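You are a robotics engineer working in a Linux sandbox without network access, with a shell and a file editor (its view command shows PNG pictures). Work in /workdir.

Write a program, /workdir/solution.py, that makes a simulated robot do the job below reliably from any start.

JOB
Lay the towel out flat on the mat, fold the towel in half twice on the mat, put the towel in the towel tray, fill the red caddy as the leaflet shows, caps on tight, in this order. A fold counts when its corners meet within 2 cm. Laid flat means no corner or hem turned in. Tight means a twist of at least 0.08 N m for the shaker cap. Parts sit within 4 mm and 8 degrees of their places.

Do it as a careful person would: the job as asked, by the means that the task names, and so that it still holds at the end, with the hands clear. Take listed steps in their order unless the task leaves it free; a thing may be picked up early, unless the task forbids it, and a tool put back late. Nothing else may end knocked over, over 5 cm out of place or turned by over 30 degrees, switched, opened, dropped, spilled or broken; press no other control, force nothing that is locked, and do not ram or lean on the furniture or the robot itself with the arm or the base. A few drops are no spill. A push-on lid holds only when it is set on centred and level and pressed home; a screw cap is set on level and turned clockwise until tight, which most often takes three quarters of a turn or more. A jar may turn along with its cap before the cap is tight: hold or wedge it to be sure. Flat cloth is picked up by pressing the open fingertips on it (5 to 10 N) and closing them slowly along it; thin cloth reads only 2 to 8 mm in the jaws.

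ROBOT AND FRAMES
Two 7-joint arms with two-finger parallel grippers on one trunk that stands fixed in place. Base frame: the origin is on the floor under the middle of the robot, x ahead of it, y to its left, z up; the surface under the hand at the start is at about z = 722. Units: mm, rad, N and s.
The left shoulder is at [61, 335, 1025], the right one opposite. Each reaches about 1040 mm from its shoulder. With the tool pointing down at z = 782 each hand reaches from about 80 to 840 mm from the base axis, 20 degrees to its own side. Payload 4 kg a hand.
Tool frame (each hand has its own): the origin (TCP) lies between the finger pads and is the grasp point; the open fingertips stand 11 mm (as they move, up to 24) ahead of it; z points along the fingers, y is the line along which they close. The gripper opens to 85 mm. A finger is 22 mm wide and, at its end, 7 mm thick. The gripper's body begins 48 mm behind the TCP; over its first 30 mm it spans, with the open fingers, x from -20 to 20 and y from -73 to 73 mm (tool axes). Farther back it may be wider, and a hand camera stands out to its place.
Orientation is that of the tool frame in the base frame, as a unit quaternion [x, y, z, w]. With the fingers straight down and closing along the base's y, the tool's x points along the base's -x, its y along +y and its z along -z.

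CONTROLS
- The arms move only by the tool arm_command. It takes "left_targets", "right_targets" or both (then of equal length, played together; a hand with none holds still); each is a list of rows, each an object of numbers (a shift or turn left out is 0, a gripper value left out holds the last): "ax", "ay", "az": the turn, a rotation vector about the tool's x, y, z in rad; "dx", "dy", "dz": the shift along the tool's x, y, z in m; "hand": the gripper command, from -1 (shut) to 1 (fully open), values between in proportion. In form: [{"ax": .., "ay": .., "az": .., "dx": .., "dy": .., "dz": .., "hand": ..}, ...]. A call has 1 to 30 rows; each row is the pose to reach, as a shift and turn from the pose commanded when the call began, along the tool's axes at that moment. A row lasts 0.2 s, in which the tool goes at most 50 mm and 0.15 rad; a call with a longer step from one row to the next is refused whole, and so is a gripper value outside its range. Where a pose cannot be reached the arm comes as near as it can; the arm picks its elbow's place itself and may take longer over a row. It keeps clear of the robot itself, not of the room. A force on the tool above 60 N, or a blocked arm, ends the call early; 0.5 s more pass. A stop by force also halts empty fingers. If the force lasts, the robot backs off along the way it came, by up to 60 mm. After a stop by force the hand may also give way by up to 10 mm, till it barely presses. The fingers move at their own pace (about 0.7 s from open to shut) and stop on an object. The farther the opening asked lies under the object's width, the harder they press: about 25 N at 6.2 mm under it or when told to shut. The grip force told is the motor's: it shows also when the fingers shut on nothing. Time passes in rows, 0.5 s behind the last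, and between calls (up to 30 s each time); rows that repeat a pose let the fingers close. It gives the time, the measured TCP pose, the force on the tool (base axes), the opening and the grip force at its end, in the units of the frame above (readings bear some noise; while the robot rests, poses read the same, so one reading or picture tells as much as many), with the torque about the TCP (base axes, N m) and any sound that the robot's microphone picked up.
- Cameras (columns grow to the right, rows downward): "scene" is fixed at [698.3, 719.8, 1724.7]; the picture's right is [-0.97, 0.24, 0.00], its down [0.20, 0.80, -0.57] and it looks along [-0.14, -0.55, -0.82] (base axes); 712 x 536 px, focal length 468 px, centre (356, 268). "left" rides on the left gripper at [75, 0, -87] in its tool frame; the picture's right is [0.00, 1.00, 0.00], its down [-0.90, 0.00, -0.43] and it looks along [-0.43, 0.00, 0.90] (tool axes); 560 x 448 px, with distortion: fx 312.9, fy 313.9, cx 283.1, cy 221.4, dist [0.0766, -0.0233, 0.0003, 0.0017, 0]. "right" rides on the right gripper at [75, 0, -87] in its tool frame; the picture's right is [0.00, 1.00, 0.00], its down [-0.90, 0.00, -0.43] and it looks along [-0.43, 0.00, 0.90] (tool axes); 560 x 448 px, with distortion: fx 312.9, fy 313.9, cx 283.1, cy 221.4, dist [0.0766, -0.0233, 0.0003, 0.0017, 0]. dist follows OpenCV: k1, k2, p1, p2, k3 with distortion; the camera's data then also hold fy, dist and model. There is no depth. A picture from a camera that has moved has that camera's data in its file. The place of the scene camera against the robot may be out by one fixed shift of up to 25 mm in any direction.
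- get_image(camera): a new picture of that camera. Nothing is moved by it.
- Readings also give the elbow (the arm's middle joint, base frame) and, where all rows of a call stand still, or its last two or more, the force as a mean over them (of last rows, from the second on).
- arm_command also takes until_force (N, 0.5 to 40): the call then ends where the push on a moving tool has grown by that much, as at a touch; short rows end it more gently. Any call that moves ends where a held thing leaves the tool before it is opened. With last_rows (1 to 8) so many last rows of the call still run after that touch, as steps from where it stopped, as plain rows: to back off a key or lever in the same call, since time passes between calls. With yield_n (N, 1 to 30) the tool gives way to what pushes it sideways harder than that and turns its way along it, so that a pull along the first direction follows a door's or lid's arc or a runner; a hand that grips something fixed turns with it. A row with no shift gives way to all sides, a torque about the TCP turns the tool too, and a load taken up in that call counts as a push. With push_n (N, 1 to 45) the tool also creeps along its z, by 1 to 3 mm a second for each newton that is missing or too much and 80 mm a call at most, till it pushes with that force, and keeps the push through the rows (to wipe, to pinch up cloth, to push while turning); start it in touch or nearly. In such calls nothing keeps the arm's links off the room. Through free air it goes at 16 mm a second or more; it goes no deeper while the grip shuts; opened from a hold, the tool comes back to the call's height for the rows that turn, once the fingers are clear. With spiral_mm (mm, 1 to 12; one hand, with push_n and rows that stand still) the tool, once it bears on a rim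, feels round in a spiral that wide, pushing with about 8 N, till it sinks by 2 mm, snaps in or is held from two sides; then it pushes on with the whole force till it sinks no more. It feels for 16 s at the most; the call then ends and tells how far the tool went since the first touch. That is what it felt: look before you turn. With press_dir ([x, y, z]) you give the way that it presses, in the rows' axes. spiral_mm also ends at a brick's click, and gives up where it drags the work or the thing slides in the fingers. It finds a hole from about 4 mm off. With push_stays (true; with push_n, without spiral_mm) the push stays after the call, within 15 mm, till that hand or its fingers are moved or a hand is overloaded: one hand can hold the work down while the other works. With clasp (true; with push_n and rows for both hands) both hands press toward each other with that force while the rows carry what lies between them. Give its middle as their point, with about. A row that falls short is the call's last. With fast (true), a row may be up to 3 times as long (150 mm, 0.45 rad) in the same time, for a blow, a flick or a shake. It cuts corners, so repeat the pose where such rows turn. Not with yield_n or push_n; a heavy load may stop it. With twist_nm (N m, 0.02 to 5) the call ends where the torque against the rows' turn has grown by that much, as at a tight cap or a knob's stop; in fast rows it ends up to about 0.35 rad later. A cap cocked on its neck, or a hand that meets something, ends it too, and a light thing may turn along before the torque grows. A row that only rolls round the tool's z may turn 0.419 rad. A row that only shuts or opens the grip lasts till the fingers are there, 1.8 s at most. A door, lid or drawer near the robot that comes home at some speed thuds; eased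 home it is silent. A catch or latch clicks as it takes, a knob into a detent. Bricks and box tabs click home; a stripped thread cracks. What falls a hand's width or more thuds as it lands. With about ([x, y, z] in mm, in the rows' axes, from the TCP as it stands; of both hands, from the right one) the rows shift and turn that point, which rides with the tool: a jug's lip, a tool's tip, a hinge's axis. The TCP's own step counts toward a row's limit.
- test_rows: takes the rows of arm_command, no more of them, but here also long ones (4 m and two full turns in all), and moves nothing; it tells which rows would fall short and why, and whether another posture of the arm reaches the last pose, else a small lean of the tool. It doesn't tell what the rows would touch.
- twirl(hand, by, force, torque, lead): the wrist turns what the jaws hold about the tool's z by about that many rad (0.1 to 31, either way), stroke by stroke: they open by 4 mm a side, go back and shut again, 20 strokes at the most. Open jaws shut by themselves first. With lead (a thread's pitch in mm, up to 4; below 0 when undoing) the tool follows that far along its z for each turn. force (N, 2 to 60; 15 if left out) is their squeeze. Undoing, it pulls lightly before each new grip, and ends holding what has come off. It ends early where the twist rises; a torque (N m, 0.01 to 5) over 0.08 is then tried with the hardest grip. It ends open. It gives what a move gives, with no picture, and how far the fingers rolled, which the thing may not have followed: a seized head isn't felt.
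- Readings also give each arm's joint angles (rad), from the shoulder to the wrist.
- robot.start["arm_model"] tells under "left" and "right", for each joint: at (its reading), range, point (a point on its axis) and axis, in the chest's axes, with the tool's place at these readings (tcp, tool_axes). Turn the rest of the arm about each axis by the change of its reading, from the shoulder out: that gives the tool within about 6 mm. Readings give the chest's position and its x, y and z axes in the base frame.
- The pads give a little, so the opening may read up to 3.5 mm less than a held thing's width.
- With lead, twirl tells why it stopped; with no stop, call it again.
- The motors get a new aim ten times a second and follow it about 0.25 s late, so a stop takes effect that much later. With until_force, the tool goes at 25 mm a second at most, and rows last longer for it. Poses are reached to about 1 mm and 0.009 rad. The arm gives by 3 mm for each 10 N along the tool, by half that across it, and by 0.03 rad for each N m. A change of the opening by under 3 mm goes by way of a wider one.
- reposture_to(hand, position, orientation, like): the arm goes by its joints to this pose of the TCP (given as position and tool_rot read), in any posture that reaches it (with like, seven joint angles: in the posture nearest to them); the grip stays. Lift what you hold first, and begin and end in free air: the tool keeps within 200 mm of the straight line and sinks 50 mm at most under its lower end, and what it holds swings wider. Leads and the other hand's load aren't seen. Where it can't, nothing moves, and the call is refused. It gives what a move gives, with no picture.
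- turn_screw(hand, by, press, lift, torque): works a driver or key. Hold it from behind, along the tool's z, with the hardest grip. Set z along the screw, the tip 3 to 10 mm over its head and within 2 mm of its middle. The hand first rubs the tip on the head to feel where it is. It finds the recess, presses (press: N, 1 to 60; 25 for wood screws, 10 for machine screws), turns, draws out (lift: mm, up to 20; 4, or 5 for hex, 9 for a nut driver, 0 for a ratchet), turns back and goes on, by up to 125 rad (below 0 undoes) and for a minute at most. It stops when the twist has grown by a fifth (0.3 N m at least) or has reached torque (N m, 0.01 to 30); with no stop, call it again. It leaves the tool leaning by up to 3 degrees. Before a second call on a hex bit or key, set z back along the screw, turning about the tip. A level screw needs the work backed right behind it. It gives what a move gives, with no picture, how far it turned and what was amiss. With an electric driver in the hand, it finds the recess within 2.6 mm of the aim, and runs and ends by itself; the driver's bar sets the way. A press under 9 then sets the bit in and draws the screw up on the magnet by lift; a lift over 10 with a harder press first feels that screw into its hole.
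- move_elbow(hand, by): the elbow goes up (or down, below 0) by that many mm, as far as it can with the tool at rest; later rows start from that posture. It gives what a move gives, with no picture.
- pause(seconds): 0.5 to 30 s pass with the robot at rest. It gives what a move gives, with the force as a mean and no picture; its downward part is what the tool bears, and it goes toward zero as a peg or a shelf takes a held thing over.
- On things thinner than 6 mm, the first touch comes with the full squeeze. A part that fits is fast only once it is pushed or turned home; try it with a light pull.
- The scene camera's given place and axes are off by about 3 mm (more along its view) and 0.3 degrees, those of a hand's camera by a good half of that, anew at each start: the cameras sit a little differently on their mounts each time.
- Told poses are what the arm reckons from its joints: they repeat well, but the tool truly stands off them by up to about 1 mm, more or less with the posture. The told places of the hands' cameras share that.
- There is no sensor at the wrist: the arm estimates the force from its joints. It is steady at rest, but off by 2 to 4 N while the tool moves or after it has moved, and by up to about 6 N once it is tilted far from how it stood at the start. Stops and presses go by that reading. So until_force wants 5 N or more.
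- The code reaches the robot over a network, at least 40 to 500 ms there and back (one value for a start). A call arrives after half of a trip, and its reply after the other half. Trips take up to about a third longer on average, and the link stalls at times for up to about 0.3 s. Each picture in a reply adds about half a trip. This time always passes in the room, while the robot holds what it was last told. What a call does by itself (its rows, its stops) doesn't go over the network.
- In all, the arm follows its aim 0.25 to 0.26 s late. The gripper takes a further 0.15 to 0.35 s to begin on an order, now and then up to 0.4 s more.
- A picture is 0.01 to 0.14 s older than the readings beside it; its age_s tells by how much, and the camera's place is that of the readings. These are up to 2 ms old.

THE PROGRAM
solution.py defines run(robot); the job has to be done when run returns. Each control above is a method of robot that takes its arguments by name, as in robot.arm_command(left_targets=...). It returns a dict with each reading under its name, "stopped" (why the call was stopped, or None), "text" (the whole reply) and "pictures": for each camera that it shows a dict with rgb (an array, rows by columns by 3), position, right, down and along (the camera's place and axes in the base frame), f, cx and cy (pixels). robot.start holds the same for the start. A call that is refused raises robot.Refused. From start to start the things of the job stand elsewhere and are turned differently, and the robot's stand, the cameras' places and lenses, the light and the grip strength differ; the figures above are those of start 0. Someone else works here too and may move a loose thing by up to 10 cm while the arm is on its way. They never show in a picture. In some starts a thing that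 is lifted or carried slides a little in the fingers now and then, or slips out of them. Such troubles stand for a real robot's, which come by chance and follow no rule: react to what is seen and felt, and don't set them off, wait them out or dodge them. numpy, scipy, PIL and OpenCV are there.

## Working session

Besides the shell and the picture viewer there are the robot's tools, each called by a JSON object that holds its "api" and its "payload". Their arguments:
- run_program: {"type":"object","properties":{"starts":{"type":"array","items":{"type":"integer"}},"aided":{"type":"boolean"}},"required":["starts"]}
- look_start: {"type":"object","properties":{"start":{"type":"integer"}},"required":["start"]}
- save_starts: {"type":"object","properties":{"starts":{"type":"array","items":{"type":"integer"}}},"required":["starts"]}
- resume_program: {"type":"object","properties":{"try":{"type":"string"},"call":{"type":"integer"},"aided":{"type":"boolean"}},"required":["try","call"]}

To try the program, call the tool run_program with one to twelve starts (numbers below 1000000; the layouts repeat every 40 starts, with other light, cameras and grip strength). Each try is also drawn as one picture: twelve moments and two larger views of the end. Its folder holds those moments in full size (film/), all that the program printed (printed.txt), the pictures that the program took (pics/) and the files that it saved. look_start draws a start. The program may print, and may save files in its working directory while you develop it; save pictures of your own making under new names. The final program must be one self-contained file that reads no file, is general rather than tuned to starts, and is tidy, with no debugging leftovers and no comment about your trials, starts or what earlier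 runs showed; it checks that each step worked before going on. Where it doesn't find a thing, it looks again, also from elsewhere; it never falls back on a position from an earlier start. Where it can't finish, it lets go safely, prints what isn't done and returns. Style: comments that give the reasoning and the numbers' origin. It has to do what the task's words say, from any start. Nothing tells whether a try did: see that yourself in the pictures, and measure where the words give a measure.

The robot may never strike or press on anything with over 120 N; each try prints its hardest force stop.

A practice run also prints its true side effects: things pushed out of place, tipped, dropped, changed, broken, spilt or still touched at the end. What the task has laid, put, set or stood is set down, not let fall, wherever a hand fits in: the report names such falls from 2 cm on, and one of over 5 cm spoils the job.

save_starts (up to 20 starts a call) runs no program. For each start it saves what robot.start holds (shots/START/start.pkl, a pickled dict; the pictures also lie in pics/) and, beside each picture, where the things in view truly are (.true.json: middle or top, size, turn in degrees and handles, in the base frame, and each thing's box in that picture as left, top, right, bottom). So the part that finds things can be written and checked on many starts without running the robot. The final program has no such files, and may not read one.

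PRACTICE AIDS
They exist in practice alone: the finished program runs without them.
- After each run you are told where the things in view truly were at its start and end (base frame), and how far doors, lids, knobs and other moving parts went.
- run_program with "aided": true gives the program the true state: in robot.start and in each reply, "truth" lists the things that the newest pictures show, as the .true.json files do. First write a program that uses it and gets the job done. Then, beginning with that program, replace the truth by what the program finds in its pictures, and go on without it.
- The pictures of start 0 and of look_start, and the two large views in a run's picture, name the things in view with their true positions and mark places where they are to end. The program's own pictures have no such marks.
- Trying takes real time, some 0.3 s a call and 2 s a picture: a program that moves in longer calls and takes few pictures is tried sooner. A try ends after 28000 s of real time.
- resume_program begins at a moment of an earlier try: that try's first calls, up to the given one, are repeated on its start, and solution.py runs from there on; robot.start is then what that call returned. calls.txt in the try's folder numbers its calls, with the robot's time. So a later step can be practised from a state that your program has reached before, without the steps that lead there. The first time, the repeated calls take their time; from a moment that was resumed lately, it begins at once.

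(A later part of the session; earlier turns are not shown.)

View /workdir/dev/a.png

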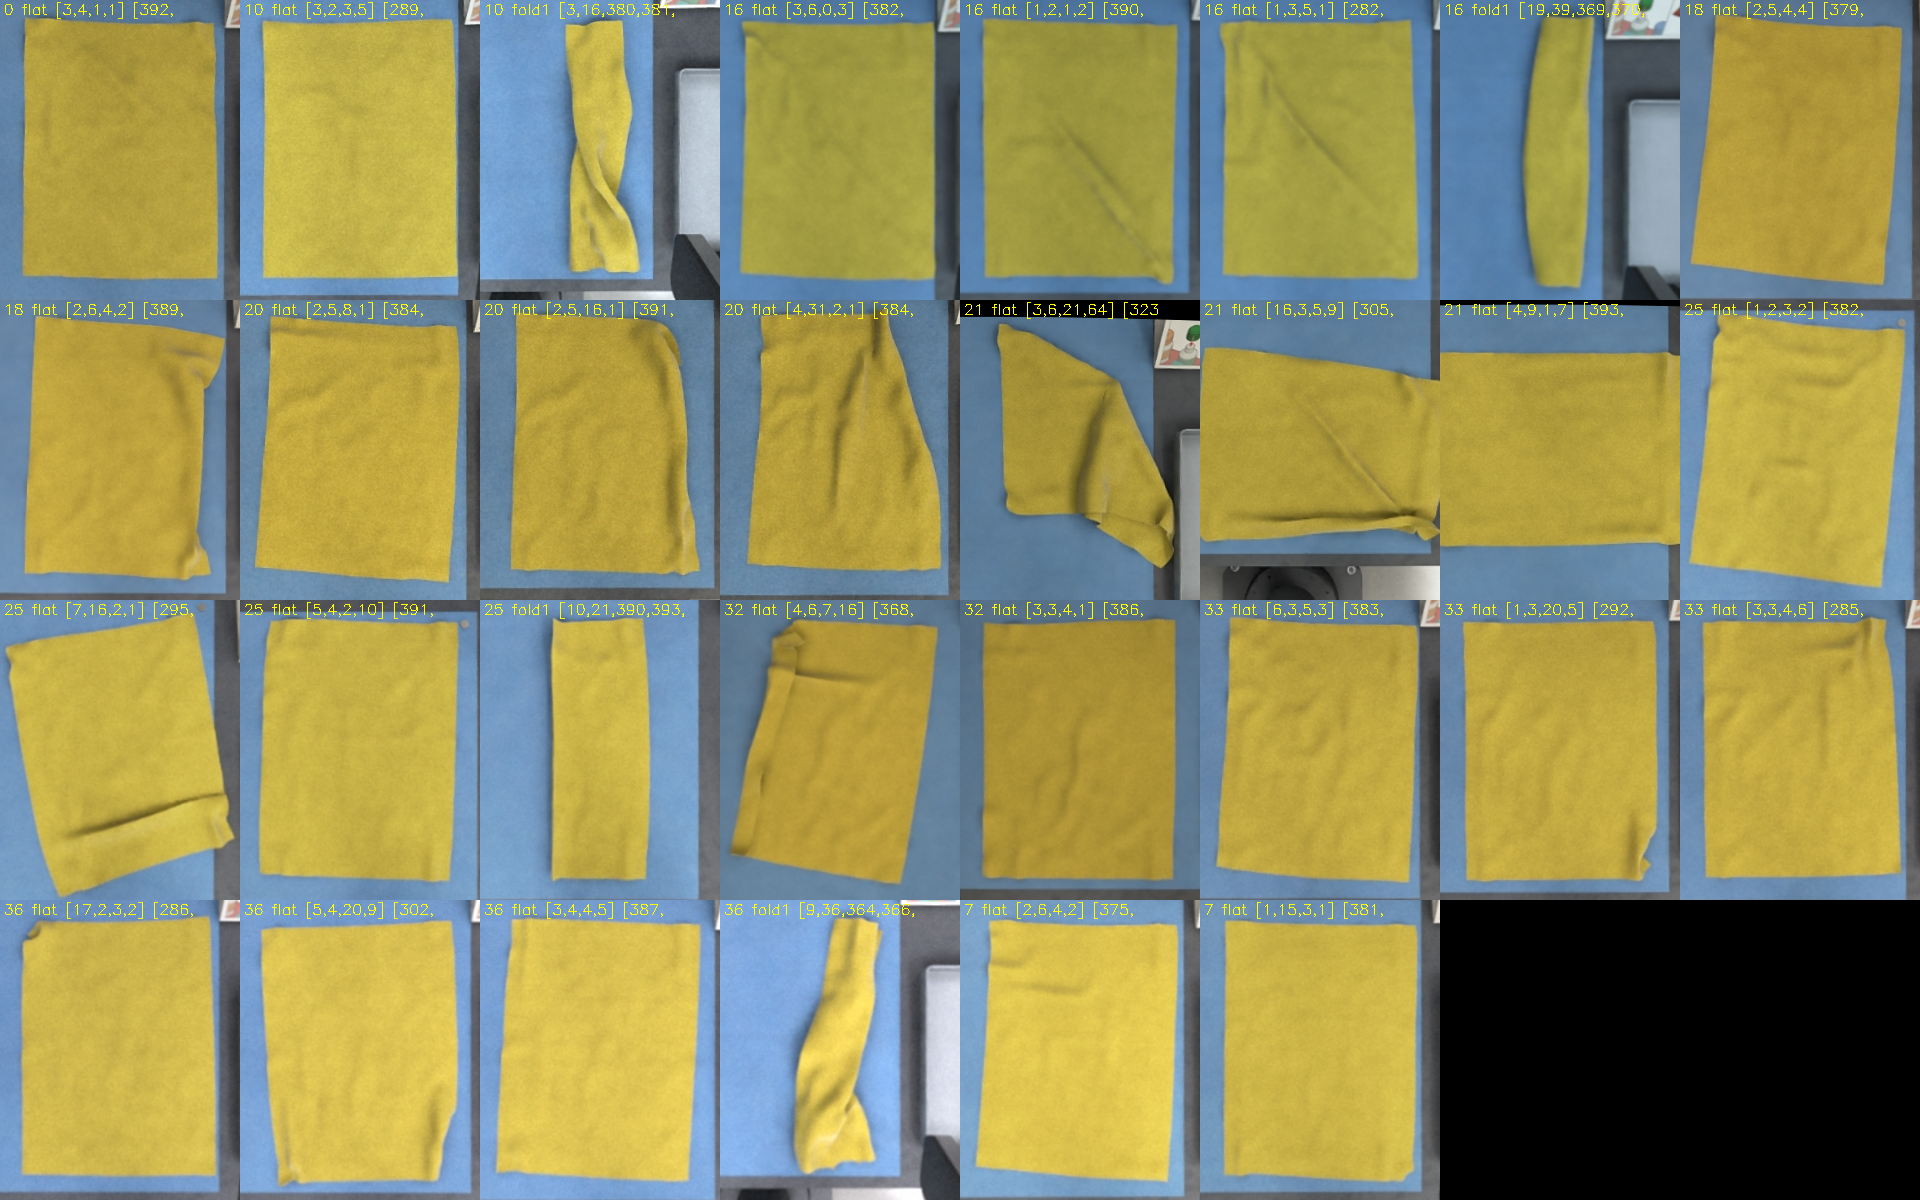

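```bash
cd /workdir && ls && ls src dev && wc -l src/*.py dev/*.py && cat src/a_base.py
```

```text
__pycache__
dev
pics
runs
shots
solution.py
src
start0
dev:
a.png
b.png
base0.py
dbg.py
e1.py
e10.py
e2.py
e3.py
e4.py
e5.py
e6.py
e7.py
e8.py
e9.py
ec.py
last.sh
lib.py
m0.png
m1.png
mk.sh
mont.py
show.py
sum.sh
surv.py
t1.py
truth.py

src:
a_base.py
b_view.py
c_table.py
d_towel.py
  307 src/a_base.py
  115 src/b_view.py
   31 src/c_table.py
  388 src/d_towel.py
   31 dev/base0.py
   50 dev/dbg.py
   45 dev/e1.py
   73 dev/e10.py
   57 dev/e2.py
   25 dev/e3.py
   12 dev/e4.py
   19 dev/e5.py
    7 dev/e6.py
   26 dev/e7.py
    7 dev/e8.py
   23 dev/e9.py
   82 dev/ec.py
   19 dev/lib.py
   11 dev/mont.py
   19 dev/show.py
   10 dev/surv.py
   16 dev/t1.py
    8 dev/truth.py
 1381 total
import itertools

import numpy as np
import cv2
from scipy import ndimage
from scipy.optimize import least_squares
from scipy.spatial.transform import Rotation

HANDS = ("left", "right")
OTHER = {"left": "right", "right": "left"}
SIDE = {"left": 1.0, "right": -1.0}
UP = np.array([0.0, 0.0, 1.0])
DOWN = np.diag([-1.0, 1.0, -1.0])   # fingers down, closing along y, camera toward the robot
MAT_Z = 722.0                       # the working surface, from the robot's description
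TABLE_Z = 720.0                     # the mat is 2 mm thick
FULL_OPEN = 85.0
FINGERTIP = 24.0                    # how far the half-shut fingertips stand ahead of the TCP

# Sizes in mm, measured with the hands' cameras.
MAT_SIZE = np.array([540.0, 520.0])
TOWEL = (395.0, 295.0)
PINCH_OPENING = 50.0                # a narrower pinch doesn't raise a ridge in flat cloth
HANG_Z = 1430.0                     # hung from here by a corner, the towel leaves room for a hand below


class Failed(Exception):
    """A step could not be done; the text says which."""


def vec(*values):
    return np.array(values, float)


def norm(v):
    return float(np.linalg.norm(v))


def unit(v):
    return np.asarray(v, float) / max(norm(v), 1e-9)


def at(xy, z):
    return vec(xy[0], xy[1], z)


def heading(angle):
    return vec(np.cos(angle), np.sin(angle))


def angle_of(v):
    return float(np.arctan2(v[1], v[0]))


def left_of(v):
    return vec(-v[1], v[0])


def wrap(angle, period=2 * np.pi):
    return (angle + period / 2) % period - period / 2


def turn(rotvec):
    return Rotation.from_rotvec(rotvec).as_matrix()


def rotvec_of(matrix):
    return Rotation.from_matrix(matrix).as_rotvec()


def tool(yaw, lean=(0.0, 0.0)):
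    """Orientation with the camera on the side `yaw`, the fingers swung from straight down
    toward the level direction `lean` by that vector's length (rad)."""
    return turn([lean[1], -lean[0], 0.0]) @ turn([0.0, 0.0, yaw - np.pi]) @ DOWN


def yaw_and_lean(rot):
    """The inverse of tool()."""
    z = rot[:, 2]
    lean = unit(z[:2]) * np.arccos(np.clip(-z[2], -1.0, 1.0))
    upright = turn([lean[1], -lean[0], 0.0]).T @ rot
    return angle_of(upright[:, 0]), lean


class Kinematics:
    """One arm as shoulder ball, elbow hinge and wrist ball, built from the robot's own model."""

    def __init__(self, start, hand):
        model = start["arm_model"][hand]
        chest, axes = vec(*start["chest position"]), np.array(start["chest axes"], float).T
        self.q0 = vec(*model["at"])
        self.limits = np.array(model["range"], float)
        self.points = np.array(model["point"], float) @ axes.T + chest
        self.axes = np.array([unit(a) for a in model["axis"]]) @ axes.T
        self.tcp0 = axes @ vec(*model["tcp"]) + chest
        self.rot0 = axes @ np.array(model["tool_axes"], float).T
        self.shoulder = self.points[1]
        self.upper = norm(self.points[3] - self.points[1])
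        self.fore = norm(self.points[5] - self.points[3])
        self.hand_length = norm(self.tcp0 - self.points[5])

    def forward(self, q):
        """TCP, orientation, and the joints' points and axes at the angles q."""
        rot, shift, points, axes = np.eye(3), np.zeros(3), [], []
        steps = turn(self.axes * (q - self.q0)[:, None])
        for point, axis, step in zip(self.points, self.axes, steps):
            points.append(rot @ point + shift)
            axes.append(rot @ axis)
            shift = shift + rot @ (point - step @ point)
            rot = rot @ step
        return rot @ self.tcp0 + shift, rot @ self.rot0, np.array(points), np.array(axes)

    def wrist(self, pos, rot):
        return pos - rot[:, 2] * self.hand_length

    def azimuth(self, pos, rot):
        return angle_of(self.wrist(pos, rot) - self.shoulder)

    def elbow(self, pos, rot):
        """The elbow at its highest place for this pose; None if the wrist is out of range."""
        line = self.wrist(pos, rot) - self.shoulder
        d = norm(line)
        if not 290.0 < d < self.upper + self.fore - 8.0:
            return None
        along = (d * d + self.upper ** 2 - self.fore ** 2) / (2 * d)
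        rise = unit(UP - line * line[2] / (d * d))
        return self.shoulder + line * along / d + rise * np.sqrt(self.upper ** 2 - along ** 2)

    def wrist_angles(self, pos, rot):
        """The three wrist angles of the elbow-up posture, up to their signs; None if too far."""
        elbow = self.elbow(pos, rot)
        if elbow is None:
            return None
        fore = unit(self.wrist(pos, rot) - elbow)
        level = unit(np.cross(UP, self.wrist(pos, rot) - self.shoulder))
        hinge = unit(np.cross(fore, rot[:, 2]))
        outer = np.cross(rot[:, 2], hinge)
        return vec(np.arctan2(np.cross(level, hinge) @ fore, level @ hinge),
                   np.arccos(np.clip(fore @ rot[:, 2], -1.0, 1.0)),
                   np.arctan2(np.cross(outer, rot[:, 0]) @ rot[:, 2], outer @ rot[:, 0]))

    def reaches(self, pos, rot, margin=0.1):
        """Whether the elbow-up posture takes this pose with the wrist inside its ranges."""
        angles = self.wrist_angles(pos, rot)
        return angles is not None and bool(np.all(np.abs(angles) < self.limits[4:, 1] - margin))

    def posture(self, pos, rot):
        """Joint angles for this pose with the elbow up and the arm not twisted."""
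        elbow = self.elbow(pos, rot)

        def error(q):
            p, r, points, _ = self.forward(q)
            away = np.zeros(3) if elbow is None else (points[3] - elbow) * 0.1
            return np.r_[p - pos, 300.0 * rotvec_of(r @ rot.T), away]
        low, high = self.limits[:, 0] + 0.01, self.limits[:, 1] - 0.01
        seeds = [vec(self.azimuth(pos, rot), 0.5, 0.0, 1.5, 0.0, 1.0, roll) for roll in (0.0, -2.2, 2.2)]
        fits = [least_squares(error, np.clip(s, low, high), bounds=(low, high), max_nfev=40) for s in seeds]
        return min(fits, key=lambda fit: fit.cost).x


class Arms:
    """Moves the two hands through poses given in the base frame."""

    def __init__(self, robot):
        self.robot = robot
        self.last = robot.start
        self.kin = {h: Kinematics(robot.start, h) for h in HANDS}
        self.aim = {h: self.pose(h) for h in HANDS}
        self.mount = {}     # each camera's place and axes in its tool frame, focal length, middle row
        for hand in HANDS:
            view, (pos, rot) = View(robot.start["pictures"][hand]), self.pose(hand)
            self.mount[hand] = (rot.T @ (view.origin - pos), view.axes @ rot, *view.matrix[1, 1:])

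    def pose(self, hand):
        return (vec(*self.last[hand + "_position"]),
                Rotation.from_quat(self.last[hand + "_tool_rot"]).as_matrix())

    def pos(self, hand):
        return self.pose(hand)[0]

    def width(self, hand):
        return float(self.last[hand + "_grip_width"])

    def force(self, hand):
        return vec(*self.last[hand + "_contact_force"])

    def line(self, hand, pos, rot=None, step=45.0, start=None, rows=1):
        """Poses along a straight line. The last joint has a gap in its range where the camera
        faces the shoulder, so the yaw goes the way round that does not cross it."""
        p0, r0 = start or self.aim[hand]
        rot = r0 if rot is None else rot
        pos = np.asarray(pos, float)
        (y0, l0), (y1, l1) = yaw_and_lean(r0), yaw_and_lean(rot)

        def poses(spin):
            swing = np.hypot(spin, norm(l1 - l0)) + 0.5 * min(abs(spin), norm(l1 - l0))
            n = int(max(rows, np.ceil(norm(pos - p0) / step), np.ceil(swing / 0.14)))
            return [(p0 + (pos - p0) * t, tool(y0 + spin * t, l0 + (l1 - l0) * t))
                    for t in np.arange(1, n + 1) / n]

        def crosses_gap(path):
            angles = [self.kin[hand].wrist_angles(*p) for p in [(p0, r0)] + path]
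            rolls = [a[2] for a in angles if a is not None]
            return any(abs(a - b) > np.pi and min(abs(a), abs(b)) > 2.5 for a, b in zip(rolls, rolls[1:]))
        spin = wrap(y1 - y0)
        path = poses(spin)
        if abs(spin) > 0.5 and crosses_gap(path):
            return poses(spin - np.sign(spin) * 2 * np.pi)
        return path

    def route(self, hand, stops, step=45.0):
        """Lines through several (position, orientation) stops."""
        path = []
        for pos, rot in stops:
            path += self.line(hand, pos, rot, step, path[-1] if path else None)
        return path

    def play(self, paths, grips=None, **options):
        """Runs one list of poses per hand, side by side. grips: opening in mm per hand, one value
        or one per row. Returns False if a call ended early."""
        n = max(len(p) for p in paths.values())
        for first in range(0, n, 30):
            call, ends = {}, {}
            for hand, path in paths.items():
                p0, r0 = self.aim[hand]
                rows = []
                for i in range(first, min(first + 30, n)):
                    pos, rot = ends[hand] = path[min(i, len(path) - 1)]
                    values = np.r_[r0.T @ (pos - p0) / 1000.0, rotvec_of(r0.T @ rot)]
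                    row = dict(zip(("dx", "dy", "dz", "ax", "ay", "az"), values.tolist()))
                    if grips and hand in grips:
                        widths = np.atleast_1d(grips[hand])
                        width = widths[min(i, len(widths) - 1)]
                        row["hand"] = float(np.clip(2.0 * width / FULL_OPEN - 1.0, -1.0, 1.0))
                    rows.append(row)
                call[hand + "_targets"] = rows
            self.last = self.robot.arm_command(**call, **options)
            cut = self.last["stopped"] is not None or "out of reach" in self.last["text"]
            for hand, end in ends.items():
                self.aim[hand] = self.pose(hand) if cut or "push_n" in options else end
            if cut:
                return False
        return True

    def move(self, hand, pos, rot=None, grip=None, step=45.0, **options):
        return self.play({hand: self.line(hand, pos, rot, step)},
                         None if grip is None else {hand: grip}, **options)

    def move_both(self, goals, grips=None, step=45.0, **options):
        """Straight lines that begin and end together. goals: (position, orientation) per hand."""
        n = max(len(self.line(h, *g, step)) for h, g in goals.items())
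        return self.play({h: self.line(h, *g, step, rows=n) for h, g in goals.items()}, grips, **options)

    def grip(self, hands, width, **options):
        hands = [hands] if isinstance(hands, str) else hands
        return self.play({h: [self.aim[h]] for h in hands}, {h: width for h in hands}, **options)

    def pause(self, seconds=0.5):
        self.last = self.robot.pause(seconds=seconds)

    def picture(self, camera):
        return self.robot.get_image(camera=camera)["pictures"][camera]

    def look(self, hand):
        return View(self.picture(hand))

    def settle_posture(self, hand):
        """Brings a hand in free air to its aim with the elbow up, if the arm has strayed from that."""
        kin, (pos, rot) = self.kin[hand], self.aim[hand]
        elbow = kin.elbow(pos, rot)
        if elbow is None or norm(elbow - vec(*self.last[hand + "_elbow"])) < 170.0:
            return
        self.reposture(hand, pos, rot)

    def reposture(self, hand, pos, rot):
        kin = self.kin[hand]
        like = kin.posture(pos, rot)
        try:
            self.last = self.robot.reposture_to(hand=hand, position=pos.tolist(), like=like.tolist(),
                                                orientation=Rotation.from_matrix(rot).as_quat().tolist())
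        except self.robot.Refused:
            return False
        self.aim[hand] = (pos, rot)
        return True

    def travel(self, goals, grips=None):
        """Takes hands through free air. A hand that the straight line leaves short goes by its joints."""
        if not self.move_both(goals, grips):
            for hand, (pos, rot) in goals.items():
                if not self.move(hand, pos, rot) and not self.reposture(hand, pos, rot):
                    raise Failed("the %s hand can't get to %s" % (hand, np.round(pos)))
        for hand in goals:
            self.settle_posture(hand)

    def look_pose(self, hand, point, distance, yaw=None, row=150.0):
        """The pose, as upright as the arm's reach allows, in which the hand's camera has `point`
        that far away in the middle of this picture row (the fingers hide the rows below 255)."""
        kin, (place, axes, focal, middle) = self.kin[hand], self.mount[hand]
        outward = unit((point - kin.shoulder)[:2])
        yaw = angle_of(outward) if yaw is None else yaw
        ray = unit(axes[2] + axes[1] * (row - middle) / focal)
        upright = heading(yaw) * np.arctan2(-ray[0], ray[2])
        for lean in sorted(np.arange(-0.6, 1.2, 0.05), key=abs):
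            rot = tool(yaw, upright + outward * lean)
            pos = point - rot @ (place + ray * distance)
            if kin.reaches(pos, rot):
                return pos, rot
        raise Failed("the %s camera can't be aimed at %s" % (hand, np.round(point)))
```

```bash
cd /workdir && cat src/b_view.py src/c_table.py
```

```text
class View:
    """One picture with the geometry of its camera."""

    def __init__(self, picture, opening=None):
        self.rgb = np.asarray(picture["rgb"], np.float32)
        self.origin = vec(*picture["position"])
        axes = np.array([picture[k] for k in ("right", "down", "along")], float)
        u, _, vt = np.linalg.svd(axes)
        self.axes = u @ vt
        self.matrix = np.array([[picture["f"], 0.0, picture["cx"]],
                                [0.0, picture.get("fy", picture["f"]), picture["cy"]], [0.0, 0.0, 1.0]])
        self.dist = np.array(picture.get("dist", np.zeros(5)), float)
        self.height, self.width = self.rgb.shape[:2]

    def project(self, points):
        """Pixels of base-frame points; points behind the camera land far outside the picture."""
        local = (np.asarray(points, float) - self.origin) @ self.axes.T
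        depth = np.maximum(local[..., 2], 1e-3)
        x, y = np.clip(local[..., 0] / depth, -1.6, 1.6), np.clip(local[..., 1] / depth, -1.6, 1.6)
        k1, k2, p1, p2, k3 = self.dist
        r2 = x * x + y * y
        radial = 1.0 + np.minimum(r2, 1.6) * (k1 + np.minimum(r2, 1.6) * (k2 + np.minimum(r2, 1.6) * k3))
        u = x * radial + 2 * p1 * x * y + p2 * (r2 + 2 * x * x)
        v = y * radial + p1 * (r2 + 2 * y * y) + 2 * p2 * x * y
        return np.stack([u * self.matrix[0, 0] + self.matrix[0, 2],
                         v * self.matrix[1, 1] + self.matrix[1, 2]], -1)

    def rays(self, pixels):
        pixels = np.asarray(pixels, np.float64).reshape(-1, 1, 2)
        flat = cv2.undistortPoints(pixels, self.matrix, self.dist).reshape(-1, 2)
        rays = np.c_[flat, np.ones(len(flat))] @ self.axes
        return rays / np.linalg.norm(rays, axis=1, keepdims=True)

    def on_plane(self, pixels, z):
        rays = self.rays(pixels)
        return self.origin + rays * ((z - self.origin[2]) / np.minimum(rays[:, 2], -1e-3))[:, None]

    def hidden(self, pixels):
        """Where a hand's camera sees nothing of the table: past its border or behind the open fingers."""
        u, v = pixels[..., 0], pixels[..., 1]
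        fingers = (v > 252.0) & (np.abs(u - self.matrix[0, 2]) > 98.0)
        return (u < 2.0) | (u > self.width - 3.0) | (v < 2.0) | (v > 420.0) | fingers


def yellowness(rgb):
    """Above 0 on yellow: red and green about equal, and both well over blue. Overexposed yellow pales."""
    r, g, b = rgb[..., 0], rgb[..., 1], rgb[..., 2]
    over_blue = 0.76 * g + 0.8 * np.maximum(g - 215.0, 0.0) - b - 4.0
    return np.minimum(np.minimum(over_blue, 3.0 * (g - 0.66 * r)), 3.0 * (1.16 * r - g))


def contours_of(score, least=30.0):
    """Outer borders of the regions where a picture of scores is above 0, to a third of a pixel,
    the largest first."""
    fine = cv2.resize(cv2.GaussianBlur(score, (0, 0), 0.6), None, fx=3, fy=3, interpolation=cv2.INTER_LINEAR)
    found = cv2.findContours((fine > 0).astype(np.uint8), cv2.RETR_EXTERNAL, cv2.CHAIN_APPROX_NONE)[0]
    found = sorted((c for c in found if cv2.contourArea(c) > 9 * least), key=cv2.contourArea, reverse=True)
    return [(c[:, 0] - 1.0) / 3.0 for c in found]


def area_of(polygon):
    return 0.5 * float(np.sum(polygon[:, 0] * np.roll(polygon[:, 1], -1) - polygon[:, 1] * np.roll(polygon[:, 0], -1)))


def resampled(polygon, step):
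    """A closed line with evenly spaced points, anticlockwise."""
    polygon = ndimage.uniform_filter1d(polygon, 3, axis=0, mode="wrap")
    closed = np.vstack([polygon, polygon[:1]])[::1 if area_of(polygon) > 0 else -1]
    along = np.r_[0.0, np.cumsum(np.linalg.norm(np.diff(closed, axis=0), axis=1))]
    marks = np.arange(0.0, along[-1], step)
    return np.stack([np.interp(marks, along, closed[:, i]) for i in (0, 1)], 1)


def tips_of(line, span, widest):
    """Indices of the outward points of an anticlockwise line whose angle, taken `span` points to
    either side, is under `widest`."""
    before, after = np.roll(line, span, 0) - line, np.roll(line, -span, 0) - line
    angle = np.arctan2(after[:, 0] * before[:, 1] - after[:, 1] * before[:, 0], np.sum(after * before, 1))
    angle = angle % (2 * np.pi)
    return np.flatnonzero((angle < widest) & (angle == ndimage.minimum_filter1d(angle, span + 1, mode="wrap")))


def fit_line(points):
    """A point and the direction of the line through most of the points; outliers lose their weight."""
    weights = np.ones(len(points))
    for _ in range(6):
        middle = weights @ points / weights.sum()
        along = np.linalg.svd((points - middle) * np.sqrt(weights)[:, None], full_matrices=False)[2][0]
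        weights = 1.0 / (1.0 + ((points - middle) @ left_of(along) / 1.5) ** 2)
    return middle, along * np.sign(along @ (points[-1] - points[0]) + 1e-9)


def crossing(a, b):
    """Where two lines, each a point and a direction, cross."""
    return a[0] + a[1] * ((b[0] - a[0]) @ left_of(b[1])) / (a[1] @ left_of(b[1]))


def carve(views, points):
    """Those points that no picture shows beside the towel and all but one show on it. Far things
    that are yellow too shift between the pictures, and so drop out."""
    seen = np.zeros(len(points), int)
    for view in views:
        mask = cv2.dilate((yellowness(cv2.GaussianBlur(view.rgb, (0, 0), 0.8)) > 0).astype(np.uint8), np.ones((3, 3)))
        pixels = view.project(points)
        u, v = (np.clip(np.round(pixels[:, i]).astype(int), 0, n - 1) for i, n in ((0, view.width), (1, view.height)))
        on = (mask[v, u] > 0) & (np.abs(pixels - np.c_[u, v]).max(1) < 1.0)
        keep = on | view.hidden(pixels)
        points, seen = points[keep], (seen + on)[keep]
    return points[seen >= max(len(views) - 1, min(len(views), 2))]


def grid(low, high, step):
    return np.stack(np.meshgrid(*(np.arange(a, b, step) for a, b in zip(low, high)), indexing="ij"), -1).reshape(-1, len(low))


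class Chart:
    """A level window on the table. x grows with the row and y with the column."""

    def __init__(self, low, high, step):
        self.low, self.step = vec(*low), step
        self.xy = np.stack(np.meshgrid(np.arange(low[0], high[0], step), np.arange(low[1], high[1], step),
                                       indexing="ij"), -1)

    def sample(self, view, image, z):
        """A picture's values on the plane at height z, and where that plane is seen."""
        pixels = view.project(np.dstack([self.xy, np.full(self.xy.shape[:2], z)])).astype(np.float32)
        return cv2.remap(image, pixels[..., 0], pixels[..., 1], cv2.INTER_LINEAR), ~view.hidden(pixels)


def find_mat(views):
    """The middle of the blue mat. Its edges are where the share of blue drops, so things on it don't matter."""
    chart = Chart((150.0, -450.0), (1050.0, 550.0), 3.0)
    blue = np.zeros(chart.xy.shape[:2], bool)
    for view in views:
        r, b = view.rgb[..., 0], view.rgb[..., 2]
        score, seen = chart.sample(view, 0.8 * b - r - 8.0, MAT_Z)
        blue |= seen & (score > 0)
    labels, count = ndimage.label(ndimage.binary_opening(blue, iterations=3))
    if count == 0:
        return None
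    blue = labels == 1 + np.argmax(np.bincount(labels.ravel())[1:])
    ends = [np.flatnonzero(blue.sum(axis) > 90.0 / chart.step)[[0, -1]] for axis in (1, 0)]
    ends = chart.low[:, None] + np.array(ends) * chart.step
    return ends.mean(1) if np.all(np.abs(ends[:, 1] - ends[:, 0] - MAT_SIZE) < 40.0) else None
```

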